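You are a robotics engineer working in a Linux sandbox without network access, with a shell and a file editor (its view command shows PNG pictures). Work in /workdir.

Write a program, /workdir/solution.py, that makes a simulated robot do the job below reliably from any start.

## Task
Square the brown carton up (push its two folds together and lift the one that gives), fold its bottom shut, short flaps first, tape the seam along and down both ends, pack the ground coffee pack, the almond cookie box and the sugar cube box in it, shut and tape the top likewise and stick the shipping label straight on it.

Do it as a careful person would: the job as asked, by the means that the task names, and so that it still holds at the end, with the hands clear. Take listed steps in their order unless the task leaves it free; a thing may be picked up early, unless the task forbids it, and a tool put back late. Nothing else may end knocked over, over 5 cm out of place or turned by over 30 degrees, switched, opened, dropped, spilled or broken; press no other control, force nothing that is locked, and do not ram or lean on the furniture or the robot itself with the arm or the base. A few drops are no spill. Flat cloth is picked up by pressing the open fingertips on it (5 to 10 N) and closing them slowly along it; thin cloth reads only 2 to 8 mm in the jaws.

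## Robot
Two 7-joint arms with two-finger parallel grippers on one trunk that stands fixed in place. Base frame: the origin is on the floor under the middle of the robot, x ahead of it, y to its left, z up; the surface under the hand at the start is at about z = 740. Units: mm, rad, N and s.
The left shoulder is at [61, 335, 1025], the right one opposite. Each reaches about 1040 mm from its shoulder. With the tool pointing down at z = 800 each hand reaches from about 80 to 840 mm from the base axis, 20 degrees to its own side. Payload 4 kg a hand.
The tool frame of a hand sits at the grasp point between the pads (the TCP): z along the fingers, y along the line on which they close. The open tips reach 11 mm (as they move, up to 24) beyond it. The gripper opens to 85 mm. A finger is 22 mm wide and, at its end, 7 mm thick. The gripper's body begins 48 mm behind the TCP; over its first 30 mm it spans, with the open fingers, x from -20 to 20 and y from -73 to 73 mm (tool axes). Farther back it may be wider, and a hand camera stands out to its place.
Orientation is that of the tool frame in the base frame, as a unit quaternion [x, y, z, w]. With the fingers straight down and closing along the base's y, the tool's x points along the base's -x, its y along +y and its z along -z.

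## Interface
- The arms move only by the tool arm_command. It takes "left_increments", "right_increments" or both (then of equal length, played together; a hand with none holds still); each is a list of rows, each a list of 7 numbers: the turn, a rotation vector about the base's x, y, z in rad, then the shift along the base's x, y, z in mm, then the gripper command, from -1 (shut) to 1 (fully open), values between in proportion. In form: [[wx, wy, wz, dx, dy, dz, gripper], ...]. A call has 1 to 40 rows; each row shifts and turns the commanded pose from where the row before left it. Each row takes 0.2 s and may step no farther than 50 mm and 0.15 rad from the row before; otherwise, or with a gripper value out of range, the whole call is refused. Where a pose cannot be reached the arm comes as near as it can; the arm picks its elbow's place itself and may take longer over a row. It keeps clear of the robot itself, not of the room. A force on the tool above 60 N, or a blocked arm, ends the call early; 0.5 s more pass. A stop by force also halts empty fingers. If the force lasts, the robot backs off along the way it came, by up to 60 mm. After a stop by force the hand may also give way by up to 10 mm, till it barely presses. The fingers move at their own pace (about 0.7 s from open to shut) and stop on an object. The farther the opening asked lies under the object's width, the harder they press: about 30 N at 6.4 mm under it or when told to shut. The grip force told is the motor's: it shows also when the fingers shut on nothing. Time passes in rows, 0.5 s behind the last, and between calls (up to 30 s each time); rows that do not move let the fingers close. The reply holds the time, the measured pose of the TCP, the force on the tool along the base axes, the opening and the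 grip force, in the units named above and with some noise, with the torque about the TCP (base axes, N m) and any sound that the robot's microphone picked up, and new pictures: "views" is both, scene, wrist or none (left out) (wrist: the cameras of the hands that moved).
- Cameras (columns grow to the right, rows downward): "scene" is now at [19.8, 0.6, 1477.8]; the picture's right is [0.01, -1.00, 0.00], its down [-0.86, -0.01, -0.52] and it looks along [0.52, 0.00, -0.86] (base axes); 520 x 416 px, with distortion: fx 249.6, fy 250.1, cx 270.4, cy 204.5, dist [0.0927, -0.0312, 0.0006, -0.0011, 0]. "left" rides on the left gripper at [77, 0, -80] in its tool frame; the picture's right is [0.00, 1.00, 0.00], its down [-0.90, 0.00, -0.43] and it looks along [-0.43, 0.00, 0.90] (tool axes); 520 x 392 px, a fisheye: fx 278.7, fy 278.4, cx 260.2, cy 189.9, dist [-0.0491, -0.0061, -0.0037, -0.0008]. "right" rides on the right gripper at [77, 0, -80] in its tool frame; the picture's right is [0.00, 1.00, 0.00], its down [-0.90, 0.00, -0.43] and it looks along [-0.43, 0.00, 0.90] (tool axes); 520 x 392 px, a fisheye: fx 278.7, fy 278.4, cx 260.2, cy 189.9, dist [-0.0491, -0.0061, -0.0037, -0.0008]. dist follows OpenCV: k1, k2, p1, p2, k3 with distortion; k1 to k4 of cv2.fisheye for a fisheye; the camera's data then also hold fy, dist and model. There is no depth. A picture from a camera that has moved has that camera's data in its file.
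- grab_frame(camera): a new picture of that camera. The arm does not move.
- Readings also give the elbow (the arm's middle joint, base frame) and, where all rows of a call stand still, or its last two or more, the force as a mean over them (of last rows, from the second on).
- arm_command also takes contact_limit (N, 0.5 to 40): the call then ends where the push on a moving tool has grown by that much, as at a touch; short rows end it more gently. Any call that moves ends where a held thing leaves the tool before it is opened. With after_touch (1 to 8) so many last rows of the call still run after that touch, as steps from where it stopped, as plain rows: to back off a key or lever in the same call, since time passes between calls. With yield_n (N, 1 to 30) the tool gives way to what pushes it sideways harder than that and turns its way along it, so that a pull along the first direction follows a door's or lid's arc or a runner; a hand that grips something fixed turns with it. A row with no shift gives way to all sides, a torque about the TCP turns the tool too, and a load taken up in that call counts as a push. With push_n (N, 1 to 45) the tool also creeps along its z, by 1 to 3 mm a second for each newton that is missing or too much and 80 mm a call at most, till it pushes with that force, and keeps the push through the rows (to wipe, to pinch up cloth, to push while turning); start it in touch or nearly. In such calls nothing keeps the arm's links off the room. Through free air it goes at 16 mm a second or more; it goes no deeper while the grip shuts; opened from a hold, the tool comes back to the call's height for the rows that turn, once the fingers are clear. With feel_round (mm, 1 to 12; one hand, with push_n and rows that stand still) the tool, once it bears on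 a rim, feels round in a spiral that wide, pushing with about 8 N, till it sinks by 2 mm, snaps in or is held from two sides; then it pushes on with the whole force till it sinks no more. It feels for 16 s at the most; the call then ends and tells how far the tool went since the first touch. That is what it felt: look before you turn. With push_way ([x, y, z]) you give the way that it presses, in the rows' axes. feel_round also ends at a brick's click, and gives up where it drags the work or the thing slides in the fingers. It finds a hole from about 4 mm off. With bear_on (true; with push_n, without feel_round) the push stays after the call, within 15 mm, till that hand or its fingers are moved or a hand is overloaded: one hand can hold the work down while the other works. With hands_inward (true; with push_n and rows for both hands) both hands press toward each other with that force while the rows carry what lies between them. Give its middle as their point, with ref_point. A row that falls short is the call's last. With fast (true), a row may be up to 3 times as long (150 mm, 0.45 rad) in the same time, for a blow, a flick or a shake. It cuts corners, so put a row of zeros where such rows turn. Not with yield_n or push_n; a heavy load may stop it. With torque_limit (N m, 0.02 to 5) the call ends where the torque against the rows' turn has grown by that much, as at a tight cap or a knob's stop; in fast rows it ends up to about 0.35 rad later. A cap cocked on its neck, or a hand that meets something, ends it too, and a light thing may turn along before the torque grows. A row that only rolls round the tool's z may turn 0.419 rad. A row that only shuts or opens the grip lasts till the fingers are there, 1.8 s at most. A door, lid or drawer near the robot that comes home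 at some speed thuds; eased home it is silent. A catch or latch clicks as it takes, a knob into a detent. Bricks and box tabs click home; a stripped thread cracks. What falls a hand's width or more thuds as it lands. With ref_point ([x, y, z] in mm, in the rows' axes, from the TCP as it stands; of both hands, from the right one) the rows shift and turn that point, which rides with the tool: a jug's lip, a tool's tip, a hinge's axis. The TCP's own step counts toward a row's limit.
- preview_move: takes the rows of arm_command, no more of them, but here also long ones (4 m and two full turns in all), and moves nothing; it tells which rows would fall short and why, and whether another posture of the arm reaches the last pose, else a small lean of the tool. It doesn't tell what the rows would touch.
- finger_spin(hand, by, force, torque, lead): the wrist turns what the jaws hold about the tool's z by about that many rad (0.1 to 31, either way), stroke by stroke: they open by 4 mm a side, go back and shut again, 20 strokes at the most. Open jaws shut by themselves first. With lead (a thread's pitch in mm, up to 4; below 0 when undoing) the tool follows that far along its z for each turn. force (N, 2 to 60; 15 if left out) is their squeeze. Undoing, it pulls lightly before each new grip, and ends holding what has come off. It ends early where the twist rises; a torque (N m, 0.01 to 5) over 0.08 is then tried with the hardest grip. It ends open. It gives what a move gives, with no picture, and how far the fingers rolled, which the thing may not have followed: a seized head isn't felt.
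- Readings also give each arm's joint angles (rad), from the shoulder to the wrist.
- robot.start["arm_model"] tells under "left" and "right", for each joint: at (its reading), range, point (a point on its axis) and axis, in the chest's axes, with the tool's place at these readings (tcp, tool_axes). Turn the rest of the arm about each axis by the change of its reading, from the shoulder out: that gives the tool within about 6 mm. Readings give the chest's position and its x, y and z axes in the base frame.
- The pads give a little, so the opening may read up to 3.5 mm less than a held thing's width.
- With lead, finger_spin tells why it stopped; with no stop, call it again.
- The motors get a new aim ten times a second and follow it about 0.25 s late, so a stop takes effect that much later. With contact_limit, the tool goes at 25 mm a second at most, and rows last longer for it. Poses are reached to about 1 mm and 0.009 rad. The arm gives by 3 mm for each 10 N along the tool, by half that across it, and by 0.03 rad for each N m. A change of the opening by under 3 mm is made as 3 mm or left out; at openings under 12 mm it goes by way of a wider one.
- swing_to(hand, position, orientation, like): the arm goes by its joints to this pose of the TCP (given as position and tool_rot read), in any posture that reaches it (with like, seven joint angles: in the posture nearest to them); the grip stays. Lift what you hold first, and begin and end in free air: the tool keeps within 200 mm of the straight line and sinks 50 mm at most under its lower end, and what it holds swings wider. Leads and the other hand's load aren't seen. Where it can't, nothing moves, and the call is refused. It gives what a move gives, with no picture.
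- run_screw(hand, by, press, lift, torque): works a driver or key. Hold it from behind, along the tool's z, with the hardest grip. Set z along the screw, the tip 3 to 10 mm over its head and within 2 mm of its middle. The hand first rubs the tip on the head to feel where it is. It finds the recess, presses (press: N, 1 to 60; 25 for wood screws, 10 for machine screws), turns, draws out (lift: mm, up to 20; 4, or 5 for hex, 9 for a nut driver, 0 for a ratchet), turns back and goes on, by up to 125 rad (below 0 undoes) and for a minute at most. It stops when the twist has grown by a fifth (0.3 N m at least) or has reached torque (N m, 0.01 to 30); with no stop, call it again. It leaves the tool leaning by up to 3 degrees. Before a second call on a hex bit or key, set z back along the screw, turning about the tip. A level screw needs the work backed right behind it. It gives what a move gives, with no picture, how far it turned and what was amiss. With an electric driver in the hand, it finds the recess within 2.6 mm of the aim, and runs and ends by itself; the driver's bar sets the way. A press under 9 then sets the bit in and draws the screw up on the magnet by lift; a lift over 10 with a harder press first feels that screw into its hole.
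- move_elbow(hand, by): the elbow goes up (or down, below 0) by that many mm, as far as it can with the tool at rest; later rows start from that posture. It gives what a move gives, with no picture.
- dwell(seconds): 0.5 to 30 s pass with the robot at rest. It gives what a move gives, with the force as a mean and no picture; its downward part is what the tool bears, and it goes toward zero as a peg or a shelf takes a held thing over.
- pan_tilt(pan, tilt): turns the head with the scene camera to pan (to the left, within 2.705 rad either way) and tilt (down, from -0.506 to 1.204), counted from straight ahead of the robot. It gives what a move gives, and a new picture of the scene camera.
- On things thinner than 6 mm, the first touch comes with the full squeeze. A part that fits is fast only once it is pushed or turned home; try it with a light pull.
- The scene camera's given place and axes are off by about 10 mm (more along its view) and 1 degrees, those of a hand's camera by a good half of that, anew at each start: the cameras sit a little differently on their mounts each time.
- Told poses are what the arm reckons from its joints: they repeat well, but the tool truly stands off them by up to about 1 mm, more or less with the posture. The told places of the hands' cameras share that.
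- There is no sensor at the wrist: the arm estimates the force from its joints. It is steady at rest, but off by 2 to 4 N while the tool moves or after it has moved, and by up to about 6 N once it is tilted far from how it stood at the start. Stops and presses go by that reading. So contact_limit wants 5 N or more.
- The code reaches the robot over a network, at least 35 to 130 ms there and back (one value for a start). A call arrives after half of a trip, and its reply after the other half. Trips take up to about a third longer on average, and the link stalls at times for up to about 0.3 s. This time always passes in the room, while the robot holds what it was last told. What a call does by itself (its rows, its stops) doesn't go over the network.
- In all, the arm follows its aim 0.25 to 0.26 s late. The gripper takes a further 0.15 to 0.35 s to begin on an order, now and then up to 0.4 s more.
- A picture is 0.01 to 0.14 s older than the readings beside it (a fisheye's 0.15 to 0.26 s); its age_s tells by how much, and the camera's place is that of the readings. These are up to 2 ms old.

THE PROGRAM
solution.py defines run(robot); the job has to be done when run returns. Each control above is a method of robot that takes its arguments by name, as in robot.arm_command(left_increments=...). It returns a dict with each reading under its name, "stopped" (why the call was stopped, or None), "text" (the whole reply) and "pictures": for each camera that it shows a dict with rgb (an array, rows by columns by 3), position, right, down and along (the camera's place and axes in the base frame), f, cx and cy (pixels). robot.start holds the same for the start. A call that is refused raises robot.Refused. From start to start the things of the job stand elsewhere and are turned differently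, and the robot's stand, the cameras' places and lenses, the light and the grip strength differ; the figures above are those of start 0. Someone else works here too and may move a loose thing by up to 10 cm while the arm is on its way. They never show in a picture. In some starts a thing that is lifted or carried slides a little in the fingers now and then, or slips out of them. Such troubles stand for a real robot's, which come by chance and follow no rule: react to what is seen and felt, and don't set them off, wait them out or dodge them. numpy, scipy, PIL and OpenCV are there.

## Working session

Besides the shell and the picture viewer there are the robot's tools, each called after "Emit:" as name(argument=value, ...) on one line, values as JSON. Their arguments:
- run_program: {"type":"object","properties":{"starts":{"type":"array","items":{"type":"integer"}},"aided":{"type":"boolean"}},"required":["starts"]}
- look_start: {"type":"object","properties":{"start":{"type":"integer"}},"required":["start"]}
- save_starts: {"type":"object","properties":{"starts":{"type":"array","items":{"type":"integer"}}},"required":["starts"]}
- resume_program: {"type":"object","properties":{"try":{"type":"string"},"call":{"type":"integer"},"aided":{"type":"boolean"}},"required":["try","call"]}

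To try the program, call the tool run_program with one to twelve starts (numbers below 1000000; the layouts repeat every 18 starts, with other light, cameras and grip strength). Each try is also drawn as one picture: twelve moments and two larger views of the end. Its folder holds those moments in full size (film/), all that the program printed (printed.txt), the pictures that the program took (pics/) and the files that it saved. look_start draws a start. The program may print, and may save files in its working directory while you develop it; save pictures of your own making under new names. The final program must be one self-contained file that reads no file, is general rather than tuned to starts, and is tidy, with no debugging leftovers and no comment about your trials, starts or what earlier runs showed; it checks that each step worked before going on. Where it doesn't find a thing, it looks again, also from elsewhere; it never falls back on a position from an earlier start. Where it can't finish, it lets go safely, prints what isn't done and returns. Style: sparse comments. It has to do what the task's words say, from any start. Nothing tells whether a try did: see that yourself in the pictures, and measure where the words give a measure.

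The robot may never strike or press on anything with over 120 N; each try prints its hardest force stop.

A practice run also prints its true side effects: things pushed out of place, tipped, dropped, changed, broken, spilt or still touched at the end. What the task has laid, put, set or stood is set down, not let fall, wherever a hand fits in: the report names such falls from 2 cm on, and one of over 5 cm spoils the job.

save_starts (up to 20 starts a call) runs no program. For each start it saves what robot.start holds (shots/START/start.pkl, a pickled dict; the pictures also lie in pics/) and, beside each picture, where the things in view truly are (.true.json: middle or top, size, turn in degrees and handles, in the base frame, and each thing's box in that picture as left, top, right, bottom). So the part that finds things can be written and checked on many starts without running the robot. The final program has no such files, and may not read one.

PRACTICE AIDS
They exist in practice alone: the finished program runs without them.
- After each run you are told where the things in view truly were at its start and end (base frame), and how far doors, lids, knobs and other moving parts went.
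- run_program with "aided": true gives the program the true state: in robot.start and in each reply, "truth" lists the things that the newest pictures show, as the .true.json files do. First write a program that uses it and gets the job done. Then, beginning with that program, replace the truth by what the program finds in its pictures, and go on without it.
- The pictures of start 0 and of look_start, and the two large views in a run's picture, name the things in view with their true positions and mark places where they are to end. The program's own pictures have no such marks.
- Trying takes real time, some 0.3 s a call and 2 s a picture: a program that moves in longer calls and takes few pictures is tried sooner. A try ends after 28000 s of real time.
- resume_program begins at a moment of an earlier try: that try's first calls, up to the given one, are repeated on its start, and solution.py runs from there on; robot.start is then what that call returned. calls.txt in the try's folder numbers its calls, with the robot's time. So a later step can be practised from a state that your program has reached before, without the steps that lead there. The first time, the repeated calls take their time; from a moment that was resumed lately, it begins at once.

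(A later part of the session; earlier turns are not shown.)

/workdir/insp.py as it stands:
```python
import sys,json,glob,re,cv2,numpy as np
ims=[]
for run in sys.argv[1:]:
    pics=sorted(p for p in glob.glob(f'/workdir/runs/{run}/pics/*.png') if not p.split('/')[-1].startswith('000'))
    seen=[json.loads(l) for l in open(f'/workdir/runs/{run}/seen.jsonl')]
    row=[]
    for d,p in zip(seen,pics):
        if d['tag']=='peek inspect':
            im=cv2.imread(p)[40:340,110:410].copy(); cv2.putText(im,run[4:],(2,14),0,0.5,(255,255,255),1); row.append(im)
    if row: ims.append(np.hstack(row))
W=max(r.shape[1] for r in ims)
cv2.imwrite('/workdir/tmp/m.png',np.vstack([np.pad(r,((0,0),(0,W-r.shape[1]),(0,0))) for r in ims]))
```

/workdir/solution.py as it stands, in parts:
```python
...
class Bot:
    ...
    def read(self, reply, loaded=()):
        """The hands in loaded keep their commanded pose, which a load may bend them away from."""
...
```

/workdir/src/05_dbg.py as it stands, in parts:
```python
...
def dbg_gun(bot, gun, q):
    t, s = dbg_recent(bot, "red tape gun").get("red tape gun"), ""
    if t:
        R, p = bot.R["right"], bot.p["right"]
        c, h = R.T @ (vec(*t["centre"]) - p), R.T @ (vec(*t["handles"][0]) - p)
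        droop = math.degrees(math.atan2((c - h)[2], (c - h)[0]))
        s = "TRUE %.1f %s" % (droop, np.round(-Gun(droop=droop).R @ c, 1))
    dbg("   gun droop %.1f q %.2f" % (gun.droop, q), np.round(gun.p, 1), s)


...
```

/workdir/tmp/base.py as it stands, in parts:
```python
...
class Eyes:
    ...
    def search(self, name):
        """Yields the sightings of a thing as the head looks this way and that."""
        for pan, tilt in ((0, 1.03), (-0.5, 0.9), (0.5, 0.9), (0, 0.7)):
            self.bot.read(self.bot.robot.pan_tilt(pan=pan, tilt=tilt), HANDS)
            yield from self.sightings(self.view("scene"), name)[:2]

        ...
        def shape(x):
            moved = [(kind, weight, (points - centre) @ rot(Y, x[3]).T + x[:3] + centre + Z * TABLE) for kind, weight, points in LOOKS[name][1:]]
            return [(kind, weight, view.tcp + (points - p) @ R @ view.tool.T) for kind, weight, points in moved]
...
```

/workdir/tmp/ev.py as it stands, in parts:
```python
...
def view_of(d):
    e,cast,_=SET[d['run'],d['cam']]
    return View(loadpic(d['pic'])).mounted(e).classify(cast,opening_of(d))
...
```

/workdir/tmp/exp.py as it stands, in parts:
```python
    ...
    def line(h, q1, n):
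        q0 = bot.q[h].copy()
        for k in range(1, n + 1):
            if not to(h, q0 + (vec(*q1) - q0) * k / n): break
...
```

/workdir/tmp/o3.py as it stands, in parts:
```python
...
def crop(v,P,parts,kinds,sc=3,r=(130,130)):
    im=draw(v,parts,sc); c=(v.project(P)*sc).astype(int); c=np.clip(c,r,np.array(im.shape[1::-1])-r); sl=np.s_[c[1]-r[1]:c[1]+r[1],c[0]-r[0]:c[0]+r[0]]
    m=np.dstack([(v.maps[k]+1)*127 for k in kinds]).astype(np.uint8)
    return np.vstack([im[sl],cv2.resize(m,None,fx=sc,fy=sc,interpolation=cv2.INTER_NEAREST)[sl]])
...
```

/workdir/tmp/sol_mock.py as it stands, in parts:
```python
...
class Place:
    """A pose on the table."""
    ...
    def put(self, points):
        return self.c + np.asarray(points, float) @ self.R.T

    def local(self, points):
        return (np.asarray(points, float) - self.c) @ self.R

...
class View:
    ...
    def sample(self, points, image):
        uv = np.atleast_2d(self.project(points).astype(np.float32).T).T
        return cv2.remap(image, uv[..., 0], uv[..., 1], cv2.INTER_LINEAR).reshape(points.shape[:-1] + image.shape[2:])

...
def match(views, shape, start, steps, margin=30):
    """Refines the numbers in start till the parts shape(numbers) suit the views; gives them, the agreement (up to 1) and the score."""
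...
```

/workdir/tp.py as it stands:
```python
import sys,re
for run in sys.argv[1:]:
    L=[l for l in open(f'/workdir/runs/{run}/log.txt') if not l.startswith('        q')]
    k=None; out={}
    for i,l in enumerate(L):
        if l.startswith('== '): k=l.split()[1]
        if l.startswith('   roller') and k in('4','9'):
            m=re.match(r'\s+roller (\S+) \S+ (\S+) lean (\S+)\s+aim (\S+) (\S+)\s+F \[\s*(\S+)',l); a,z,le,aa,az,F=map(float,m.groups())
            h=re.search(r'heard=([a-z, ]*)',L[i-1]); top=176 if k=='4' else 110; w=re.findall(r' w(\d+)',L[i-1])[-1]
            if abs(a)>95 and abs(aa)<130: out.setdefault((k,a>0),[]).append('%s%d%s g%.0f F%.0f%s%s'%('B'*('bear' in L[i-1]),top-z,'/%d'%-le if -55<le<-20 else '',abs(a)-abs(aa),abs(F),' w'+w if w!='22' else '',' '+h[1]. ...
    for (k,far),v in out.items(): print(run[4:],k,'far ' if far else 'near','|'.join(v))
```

```bash
cd /workdir; python3 tp.py 043_start200 043_start205 043_start206 043_start201 | cut -c1-330; grep -h FAILED runs/043_start20[0-6]/log.txt | cut -c1-150
```

```text
start200 4 far  B46 g-1 F1|B45 g2 F2|B46 g4 F3 R|1 g3 F2 R
start200 4 near -4 g-0 F1|8 g3 F0|B8 g1 F3|B8 g4 F7 R|48 g1 F5 w24|6 g0 F1 w23|B6 g0 F2 w23|B6 g0 F2 w23|B7 g1 F4 w23|B8 g4 F8 w23|B8 g5 F9 w23|B9 g7 F11 w23|48 g4 F2 w24 R|46/47 g2 F4 w24|46/41 g5 F6 w24 S
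start200 9 far  B45 g2 F1|B46 g5 F2|B46 g5 F3 R|2 g1 F1 R
start200 9 near 10 g2 F4|B11 g4 F8|B11 g5 F10|B12 g6 F10|50 g6 F9|5 g-2 F1|B5 g-2 F1|B7 g0 F4|B8 g3 F8|B9 g3 F9|B9 g4 F10|B9 g5 F10 w23|B9 g5 F12 w23|B9 g6 F11 w23|49 g5 F11 w24|6 g-2 F3 w23|B7 g-2 F4 w23|B7 g1 F7 w23|B9 g4 F10 w23|B10 g5 F12 w23|B10 g5 F12 w23|B10 g6 F13 w23|49 g6 F12 w24|6 g-1 F3 w23
start205 4 far  B46 g1 F1|B46 g3 F3|B45 g4 F4 R|2 g3 F2 R
start205 4 near 5 g1 F1|B4 g2 F4 R|45 g2 F4 R|44/47 g2 F4|44/41 g2 F4 S
start205 9 far  B45 g1 F3|B45 g3 F4|B45 g3 F4 R|2 g-0 F1 R
start205 9 near 5 g2 F0|B5 g3 F4|B5 g4 F6|B5 g5 F7|B5 g6 F9|47 g7 F7|4 g1 F0|B3 g0 F0|B4 g0 F1|B3 g1 F4|B3 g4 F7|B2 g5 F10|B0 g2 F7|B0 g4 F10|B0 g5 F11|B0 g6 F13|28 g4 F21 w26|4 g1 F1 w23 S|B4 g0 F1 w23|B3 g0 F0 w23|B3 g0 F1 w23|B4 g0 F2 w23|B3 g0 F2 w23
start206 4 far  B45 g2 F3|B45 g4 F0|B45 g5 F0 R|1 g3 F2 R
start206 4 near -4 g0 F3|8 g2 F1|B9 g4 F7|B10 g5 F7|B10 g5 F9 R|49 g5 F4 R|46/46 g4 F5 R|46/41 g5 F6 S
start206 9 far  B46 g3 F0 R|2 g-1 F4|45 g-0 F2|B45 g-1 F2|B45 g-0 F3|B45 g2 F2|B45 g5 F1|B45 g5 F3 R|1 g2 F2 R+R
start206 9 near 5 g1 F3 R|B6 g3 F8|B7 g4 F8|B8 g5 F8|B8 g6 F10|B9 g6 F9|48 g7 F10|4 g-0 F3|B4 g-1 F3|B5 g1 F5|B6 g3 F7|B7 g4 F9|B8 g6 F11|B8 g6 F11|47 g7 F11 w23 S|4 g-1 F2 w23|B4 g-1 F2 w23|B5 g0 F2 w23|B6 g2 F7 w23|B8 g5 F11 w23|B7 g6 F11 w23|B8 g6 F10 w23|47 g7 F12 w24|5 g-1 F4 w23
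start201 4 far  B45 g3 F1|B45 g4 F2|B45 g5 F3 R|1 g3 F0 R
start201 4 near -4 g0 F0|4 g0 F1|B4 g2 F3 R|45 g2 F4|4 g0 F1|B5 g0 F1|B4 g0 F1|B5 g2 F4|B6 g4 F7|B7 g6 F7|B8 g6 F8|B8 g6 F9|48 g7 F10 w23 R|46/47 g5 F6 w23|46/40 g6 F7 w23 S
start201 9 far  B46 g-0 F0|B45 g2 F1|B46 g4 F3 R|2 g-1 F1 R
start201 9 near -1 g-0 F0|5 g1 F1|B4 g-1 F2|B2 g0 F5|B2 g3 F9|B2 g4 F10|B2 g5 F11|B2 g4 F10|B1 g5 F11|B1 g6 F13|28 g4 F20 w26|5 g-1 F2|B5 g-1 F2|B4 g0 F2|B4 g-1 F2|B5 g-0 F2|B4 g-1 F2
FAILED the tape doesn't stick to the carton's end | run:2017 <lambda>:2007 tape:1829 tape_near_end:1808 tail:1792
FAILED the held thing slipped out | run:2017 <lambda>:2007 tape:1829 tape_near_end:1808 tail:1787 lay:1768 roll:1761 go:509 play:498
FAILED the label doesn't lie straight on the carton | run:2017 label:1983
FAILED the flat carton can't be taken by its folds | run:2017 square:1576 open_folds:1562 take_folds:1555
FAILED the tape doesn't stick to the carton's end | run:2017 <lambda>:2007 tape:1829 tape_near_end:1808 tail:1792
FAILED the tape doesn't stick to the carton's end | run:2017 <lambda>:2007 tape:1829 tape_near_end:1808 tail:1792
```

```bash
cd /workdir && python3 insp.py 043_start199 043_start202 043_start207 && python3 tp.py 043_start199 043_start202 043_start207 | cut -c1-200
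```

```text
start199 4 far  B45 g-0 F2|B45 g2 F4|B44 g5 F6|B44 g5 F7|B44 g6 F6 R|1 g4 F4 R
start199 4 near 5 g-0 F2|B5 g-0 F0|B6 g1 F2|B7 g2 F2|B8 g2 F3 w23 R|47 g3 F2 w23 R|44/48 g0 F0 w23|44/41 g2 F2 w23 S
start199 9 far  B45 g0 F4|B45 g4 F5|B45 g4 F5|B44 g5 F6|B45 g5 F6|B45 g6 F6|B44 g6 F5 R|2 g2 F3 R
start199 9 near 14 g0 F12|B12 g1 F4|B10 g1 F1|B11 g2 F0|B12 g4 F2 w23 R|52 g4 F4 w23 R+S+R|49/46 g3 F1 w23 S
start202 4 far  B45 g6 F1|B45 g7 F1|B45 g9 F2 R|1 g6 F2 R+R
start202 4 near 8 g-1 F1|B10 g2 F4|B10 g2 F3 R|50 g3 F5 R|47/47 g2 F4|47/40 g3 F4 S
start202 9 far  B45 g1 F1|B46 g3 F0|B45 g5 F0|B45 g6 F2 R|2 g2 F0|46 g-1 F2|B45 g-1 F1|B45 g-0 F0|B45 g2 F2|B45 g4 F2|B45 g5 F2|B45 g6 F2 R|2 g3 F1 R
start202 9 near 5 g-1 F2 R|B6 g1 F5 R|47 g2 F5 R|46/47 g1 F2|45/41 g2 F4 S
start207 4 far  B45 g2 F3 R|2 g2 F3|46 g-1 F0|B46 g-1 F0|B46 g0 F2|B45 g3 F4|B46 g5 F4|B45 g5 F5|B46 g6 F5|B45 g7 F6|B45 g8 F6|B45 g9 F7|B45 g10 F8|B45 g10 F8|B44 g12 F9|0 g7 F5 w23 R+R
start207 4 near 4 g-2 F0|B4 g-2 F1|B5 g0 F3|B7 g2 F3 R|45 g2 F4 R|44/47 g-0 F3|44/41 g0 F4 S
start207 9 far  B46 g1 F3|B46 g4 F5|B45 g4 F6|B45 g5 F6|B45 g6 F6 R|2 g2 F3 R
start207 9 near 11 g1 F2|B11 g1 F0|B12 g3 F4|B13 g4 F4 R|52 g4 F4 R+S+R|48/47 g2 F3
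```

```bash
cd /workdir && for s in 200 205; do echo "## $s"; sed -n '/^== 9/,/FAILED/p' runs/043_start$s/log.txt | sed -n '/T side/,$p' | sed -e 's/|l [^|]*|r//' -e 's/q [^|]*|/q/' | head -28 | grep -v "^        q.*XX" | awk '/^#/{printf "%s ", $0; next} /^        q/{printf "%s %s", $2,$3; next}{print}' | sed -e 's/#[0-9]* \([a-z_]*\):[0-9]* t=[0-9]* /\1/' -e 's/  */ /g' | cut -c1-190; done
```

```text
## 200
 T side c=380,-86,792 yaw=31.0 tilt=90 bt=90 bw=93 ft=90 lt=90 lw=87 rt=90 rw=87
 gun droop -0.2 q 0.91 [-42.5 -17. 1.9] TRUE -0.2 [-42.2 -17.9 2. ]
tape 223,-266,969 F-2,0,-2 w23 heard=rip, rip, rip, rip, rip -1.29,1.49,-1.24,2.05,0.01,1.37,-0.17 e165,-735,1067#333 tape:1827 t=669 217,-271,966 F1,-1,-1 w22 heard=rip -1.31,1.49,-1.23,2.0
tape_near_end 198,-282,959 F-4,-1,-4 w22 -1.36,1.49,-1.20,2.08,0.05,1.41,-0.14 e137,-742,1067 roller -118.6 -0.2 99.9 lean -60.4 aim -117.0 105.0 F [-4.5 1.2 -4.1]
bear 200,-280,959 F-7,-4,-3 w22 -1.35,1.48,-1.19,2.08,0.04,1.40,-0.15 e143,-740,1068 roller -117.0 1.1 98.5 lean -59.8 aim -113.0 105.0 F [-8. 0.5 -3.4]
bear 200,-279,960 F-8,-5,-5 w22 -1.35,1.48,-1.19,2.08,0.04,1.40,-0.15 e144,-740,1070 roller -116.6 1.4 98.4 lean -59.5 aim -111.5 105.0 F [-9.7 -0.6 -4.7]
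bear 201,-279,960 F-8,-5,-5 w22 -1.34,1.48,-1.19,2.08,0.04,1.40,-0.15 e145,-740,1069 roller -116.2 1.4 97.8 lean -59.4 aim -110.0 105.0 F [-9.7 -0.1 -4.6]
tail 202,-278,921 F-8,-4,-5 w22 -1.33,1.56,-1.13,2.05,0.13,1.39,-0.13 e151,-741,1035 roller -114.9 1.9 59.3 lean -59.5 aim -109.0 66.0 F [-8.9 0.5 -4.9]
 NO RIP
tail 196,-282,960 F-1,-0,-8 w22 -1.37,1.49,-1.20,2.09,0.05,1.41,-0.12 e135,-742,1063 roller -117.0 1.7 104.4 lean -61.9 aim -119.2 105.0 F [-1.3 0.2 -7.7]
bear 196,-282,960 F-1,-0,-7 w22 -1.37,1.49,-1.20,2.09,0.05,1.41,-0.12 e134,-743,1063
## 205
 T side c=411,-185,792 yaw=15.0 tilt=90 bt=90 bw=93 ft=90 lt=90 lw=87 rt=90 rw=87
 gun droop 0.7 q 0.93 [-42.6 -17.8 2. ] TRUE 0.8 [-42. -17.1 1.2]
tape 207,-318,970 F4,-6,7 w22 heard=rip, rip, rip, rip, rip -1.64,1.45,-1.19,2.10,0.01,1.39,-0.09 e22,-745,1082#283 tape:1827 t=569 199,-320,967 F4,-3,5 w22 -1.66,1.46,-1.19,2.11,0.03,1.40,-
tape_near_end 178,-325,959 F1,-3,-1 w22 -1.72,1.45,-1.16,2.13,0.06,1.42,-0.08 e-9,-742,1080 roller -118.9 0.6 104.4 lean -61.9 aim -117.0 105.0 F [ 0.5 -3.2 -0.6]
bear 181,-323,959 F-3,-3,-0 w22 -1.70,1.46,-1.16,2.13,0.06,1.42,-0.08 e-4,-742,1079 roller -115.7 1.9 104.3 lean -61.8 aim -113.0 105.0 F [-4.3 -2.4 -0.1]
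bear 182,-323,960 F-6,-4,1 w22 -1.70,1.45,-1.16,2.13,0.06,1.42,-0.08 e-2,-743,1080 roller -115.3 2.4 104.5 lean -61.7 aim -111.5 105.0 F [-6.4 -2.5 0.7]
bear 182,-323,960 F-6,-5,1 w22 -1.70,1.45,-1.16,2.13,0.05,1.42,-0.08 e-1,-743,1081 roller -115.1 2.3 104.5 lean -61.6 aim -110.0 105.0 F [-7. -3. 1.2]
bear 183,-322,961 F-7,-6,2 w22 -1.69,1.45,-1.16,2.12,0.05,1.42,-0.09 e2,-743,1081 roller -114.7 3.5 104.4 lean -61.3 aim -108.5 105.0 F [-8.8 -4. 1.6]
tail 185,-323,920 F-6,-4,-0 w22 -1.67,1.52,-1.09,2.09,0.14,1.40,-0.06 e9,-747,1051 roller -114.5 2.5 62.5 lean -60.7 aim -107.5 66.0 F [-7.3 -2.4 -0.1]
 NO RIP
tail 178,-325,959 F1,-4,-4 w22 -1.72,1.46,-1.16,2.13,0.07,1.43,-0.07 e-10,-742,1079
```

```bash
cd /workdir && cat > pic.py <<'E'
"""pic.py RUN TAGREGEX[:crop] ... -> tmp/m.png from pictures by their tags"""
import sys,json,glob,re,cv2,numpy as np
ims=[]
for a in sys.argv[1:]:
    if re.match(r'\d\d\d_start',a):
        run=a; pics=sorted((p for p in glob.glob(f'/workdir/runs/{run}/pics/*.png') if not p.split('/')[-1].startswith('000')),key=lambda p:int(p.split('/')[-1].split('_')[0]))
        seen=[json.loads(l) for l in open(f'/workdir/runs/{run}/seen.jsonl')]
        pairs=[];i=0
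        for d in seen:
            while i<len(pics) and not pics[i].endswith('_'+d['cam']+'.png'): i+=1
            if i<len(pics): pairs.append((d,pics[i])); i+=1
        continue
    tag,*rest=a.split(':'); n=-1; crop=None
    for r in rest:
        if ',' in r: crop=[int(x) for x in r.split(',')]
        else: n=int(r)
    d,p=[(d,p) for d,p in pairs if re.search(tag,d['tag']+' '+d['cam'])][n]
    im=cv2.imread(p)
    if crop: im=im[crop[1]:crop[3],crop[0]:crop[2]]
    s=330/im.shape[0]; im=cv2.resize(im,None,fx=s,fy=s,interpolation=cv2.INTER_CUBIC if s>1 else cv2.INTER_AREA)[:330].copy()
    cv2.putText(im,'%s #%d'%(run[9:],d['call']),(2,14),0,0.5,(255,255,255),1); ims.append(im)
rows=[np.hstack(ims[i:i+3]) for i in range(0,len(ims),3)]
W=max(r.shape[1] for r in rows)
cv2.imwrite('/workdir/tmp/m.png',np.vstack([np.pad(r,((0,0),(0,W-r.shape[1]),(0,0))) for r in rows]))
E
python3 pic.py 043_start200 "failed scene:220,150,520,416" "failed left" "failed right" 043_start206 "failed scene:220,150,520,416" "failed left" "find tape gun:1:130,0,400,240"
```

```text
(no output)
```

View /workdir/tmp/m.png

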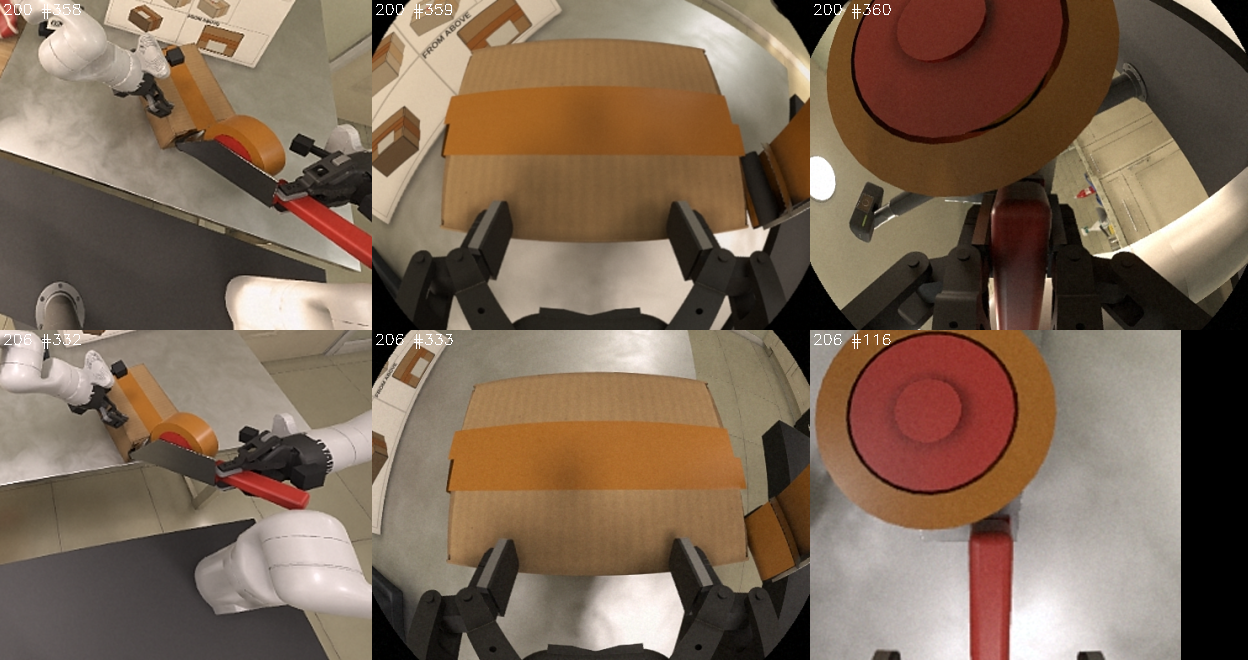

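```bash
cd /workdir && python3 - <<'E'
import sys; sys.path.insert(0,'/workdir')
import json,glob,cv2,numpy as np
import importlib.util
sp=importlib.util.spec_from_file_location('s','/workdir/solution.py'); 
import os; os.chdir('/workdir/tmp'); m=importlib.util.module_from_spec(sp); sp.loader.exec_module(m)
exec(open('/workdir/tmp/ev.py').read().split('def draw')[0]) if 0 else None
print(open('/workdir/tmp/ev.py').read()[:1500])
E
sed -n 1,60p src/40_cam.py
```

```text
exec(open('/workdir/data.py').read())
RUNS=globals().get('RUNS',('032','034'))
def setups(D):
    f='/workdir/tmp/setups.pkl'; S=pickle.load(open(f,'rb')) if os.path.exists(f) else {}
    for run in sorted(set(d['run'] for d in D)):
        for cam in HANDS+('scene',):
            if (run,cam) in S: continue
            L=[d for d in D if d['run']==run and d['cam']==cam]
            if cam=='scene': S[run,cam]=(np.zeros(6),View(loadpic(L[0]['pic'])).cast(),1); continue
            V=[View(loadpic(d['pic'])) for d in L if re.match('survey|find.*peer|cal|closer|carton lying|carton open, b|carton shut' if cam=='right' else 'survey|find.*peer|cal|closer|carton shut',d['tag'])][:6]
            if not V: continue
            e=mount_error(V); S[run,cam]=(e,tuple(np.median([v.cast() for v in V[:3]],0)),1)
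    pickle.dump(S,open(f,'wb')); return S
def opening_of(d):
    t=d['tag']
    if 'opening' in d: return d['opening']
    if t.startswith('gun'): return 21
    calls=LOGW.setdefault(d['run'],[(int(m[0]),float(m[1]),float(m[2])) for m in re.findall(r'^#(\d+) .*?\|l .*? w(\d+) \|r .*? w(\d+)',open('/workdir/runs/%s/log.txt'%d['run']).read(),re.M)])
    c=[c for c in calls if c[0]<=d['call']]
    return c[-1][1+(d['cam']=='right')] if c and d['cam']!='scene' else 85
LOGW={}
def view_of(d):
    e,cast,_=SET[d['run'],d['cam']]
    return View(loadpic(d['pic'])).mounted(e).classify(cast,opening_of(d))
def draw(v,parts,scale=1,col=(0,255,0),im=None):
    im=cv2.resize(v.rgb[...,::-1],Non


LENS, LENS_AXES = vec(77, 0, -80), tool((-0.43, 0, 0.9027), Y)


def climb(score, x, steps, sizes=(1, 0.3)):
    """Where the score is greatest near x."""
    x = np.asarray(x, float)
    for size in sizes:
        simplex = x + size * np.vstack([0 * x, np.diag(steps)])
        x = minimize(lambda v: -score(v), x, method="Nelder-Mead", options={"initial_simplex": simplex, "xatol": 0.1, "fatol": np.inf}).x
    return x


def paint(canvas, uv, value=1):
    cv2.fillConvexPoly(canvas, cv2.convexHull(np.round(np.clip(uv, -3e4, 3e4) * 16).astype(np.int32)), value, cv2.LINE_8, 4)


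class View:
    """A picture with the camera that took it."""

    def __init__(self, pic):
        self.rgb = np.asarray(pic["rgb"])
        self.eye = vec(*pic["position"])
        self.axes = Rot.from_matrix(np.column_stack([pic["right"], pic["down"], pic["along"]])).as_matrix()
        self.f, self.c = vec(pic["f"], pic.get("fy", pic["f"])), vec(pic["cx"], pic["cy"])
        self.k, self.fisheye = np.append(pic.get("dist", []), np.zeros(5)), pic.get("model") == "fisheye"
        self.tool = self.axes @ LENS_AXES.T
        self.tcp = self.eye - self.tool @ LENS
        self.maps = {}

    def mounted(self, error):
        """The view with its camera shifted (mm) and turned about the fingertips (degrees), both in its own axes."""
        view, pivot = copy.copy(self), (vec(0, 0, 8) - LENS) @ LENS_AXES
        view.axes = self.axes @ cv2.Rodrigues(np.radians(error[3:]))[0]
        view.eye = self.eye + self.axes @ (error[:3] + pivot) - view.axes @ pivot
        return view

    def project(self, points):
        x, y, z = np.moveaxis((points - self.eye) @ self.axes, -1, 0)
        k = self.k
        if self.fisheye:
            r = np.maximum(np.hypot(x, y), 1e-9)
            t = np.minimum(np.arctan2(r, z), 1.5)
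            s = t * (1 + t**2 * (k[0] + t**2 * (k[1] + t**2 * (k[2] + t**2 * k[3])))) / r
            return np.stack([x * s, y * s], -1) * self.f + self.c
        x, y = x / np.maximum(z, 1e-3), y / np.maximum(z, 1e-3)
        r = np.minimum(x * x + y * y, 2.6)
        s = 1 + r * (k[0] + r * (k[1] + r * k[4]))
        return np.stack([x * s + 2 * k[2] * x * y + k[3] * (r + 2 * x * x), y * s + k[2] * (r + 2 * y * y) + 2 * k[3] * x * y], -1) * self.f + self.c

    def sample(self, points, image):
        uv = np.atleast_2d(self.project(points).astype(np.float32).T).T
        return cv2.remap(image, uv[..., 0], uv[..., 1], cv2.INTER_LINEAR).reshape(points.shape[:-1] + image.shape[2:])

    def hues(self):
        """Red over green, green over blue and the brightness, as logarithms."""
        r, g, b = np.log(cv2.GaussianBlur(self.rgb.astype(np.float32), (0, 0), 0.7) + 6).transpose(2, 0, 1)
        return r - g, g - b, np.maximum(np.maximum(r, g), b)
```

```bash
cd /workdir && cat > tmp/gunshape.py <<'E'
RUNS=('043',)
exec(open('/workdir/tmp/ev.py').read())
L=[d for d in D if d['tag'].startswith('find tape gun<peer') and 'red tape gun' in d['truth']]
ims=[]
for d in L[:2]:
    v=view_of(d); t=d['truth']['red tape gun']; P=Place(*t['centre'][:2],t['yaw'])
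    a,b=np.meshgrid(np.arange(40,180,0.25),np.arange(30,-90,-0.25))
    im=v.sample(P.put(np.stack([a,b,0*a+52],-1).reshape(-1,3)).reshape(a.shape+(3,)),v.rgb)[...,::-1].copy()
    im=(255*(im/255.)**0.7).astype(np.uint8)
    for x in range(40,180,20): cv2.putText(im,str(x),((x-40)*4,12),0,0.4,(0,255,0),1); cv2.line(im,((x-40)*4,0),((x-40)*4,480),(0,255,0),1) if x in(120,140,160) else 0
    for y in range(20,-90,-20): cv2.putText(im,str(y),(0,(30-y)*4),0,0.4,(0,255,0),1)
    print(np.round(P.local(v.eye))); ims.append(im)
cv2.imwrite('/workdir/tmp/m.png',np.hstack(ims))
E
python3 tmp/gunshape.py
```

```text
[ 89. -27. 400.]
[ 55.  -2. 385.]
```

```bash
cd /workdir; ls; wc -l src/*; cat mk.py
```

```text
__pycache__
build.sh
cutexp.py
data.py
dev
dv.py
ed.py
exp.py
insp.py
kmap.py
known.py
lg
lib.py
maps.py
maps2.py
mk.py
mock.py
mockall.sh
mont.py
pic.py
pics
runs
shots
solution.py
src
start0
tl
tmp
tools_view.py
tp.py
walls.py
   141 src/00_base.py
   198 src/05_dbg.py
    85 src/10_arm.py
   159 src/20_bot.py
    65 src/30_shapes.py
   145 src/40_cam.py
   134 src/42_looks.py
   120 src/44_eyes.py
    58 src/45_truth.py
   195 src/50_paths.py
   159 src/60_plan.py
   602 src/70_job.py
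  2061 total
"""mk.py [truth|final] [until=K] [resume=RUN:STAGE] [nopeek] -> solution.py"""
import sys,re,glob,py_compile,pickle,base64
a=sys.argv[1:]; opt=dict(x.split('=') for x in a if '=' in x)
files=sorted(glob.glob('/workdir/src/[0-9]*.py'))
if 'truth' in a: files=[f for f in files if '44_eyes' not in f]
if 'final' in a: files=[f for f in files if '05_dbg' not in f and '45_truth' not in f]
parts=[open(f).read() for f in files]
if 'truth' not in a: parts=[p.split('\n\nclass Eyes:\n    """Stand-in')[0] for p in parts]
s=''.join(parts)
if 'final' in a: s=''.join(l for l in s.splitlines(True) if not re.search(r'\bdbg\w*\(',l))
r=None
if 'resume' in opt:
    run,k=opt['resume'].split(':'); r=open(f'/workdir/runs/{run}/stage{k}.txt').read(); print('resume at call',pickle.loads(base64.b64decode(r))['calls'])
s=s.replace('RESUME, UNTIL, PEEK = None, 99, True','RESUME, UNTIL, PEEK = %r, %s, %s'%(r,opt.get('until',99),'nopeek' not in a))
s=s.replace('INSPECT = False','INSPECT = %s'%('inspect' in a)).replace('KNOWN, START = None','KNOWN, START = '+open('/workdir/tmp/known.json').read())
out=opt.get('out','/workdir/solution.py'); open(out,'w').write(s); py_compile.compile(out,doraise=True); print(s.count('\n'),'lines')
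```

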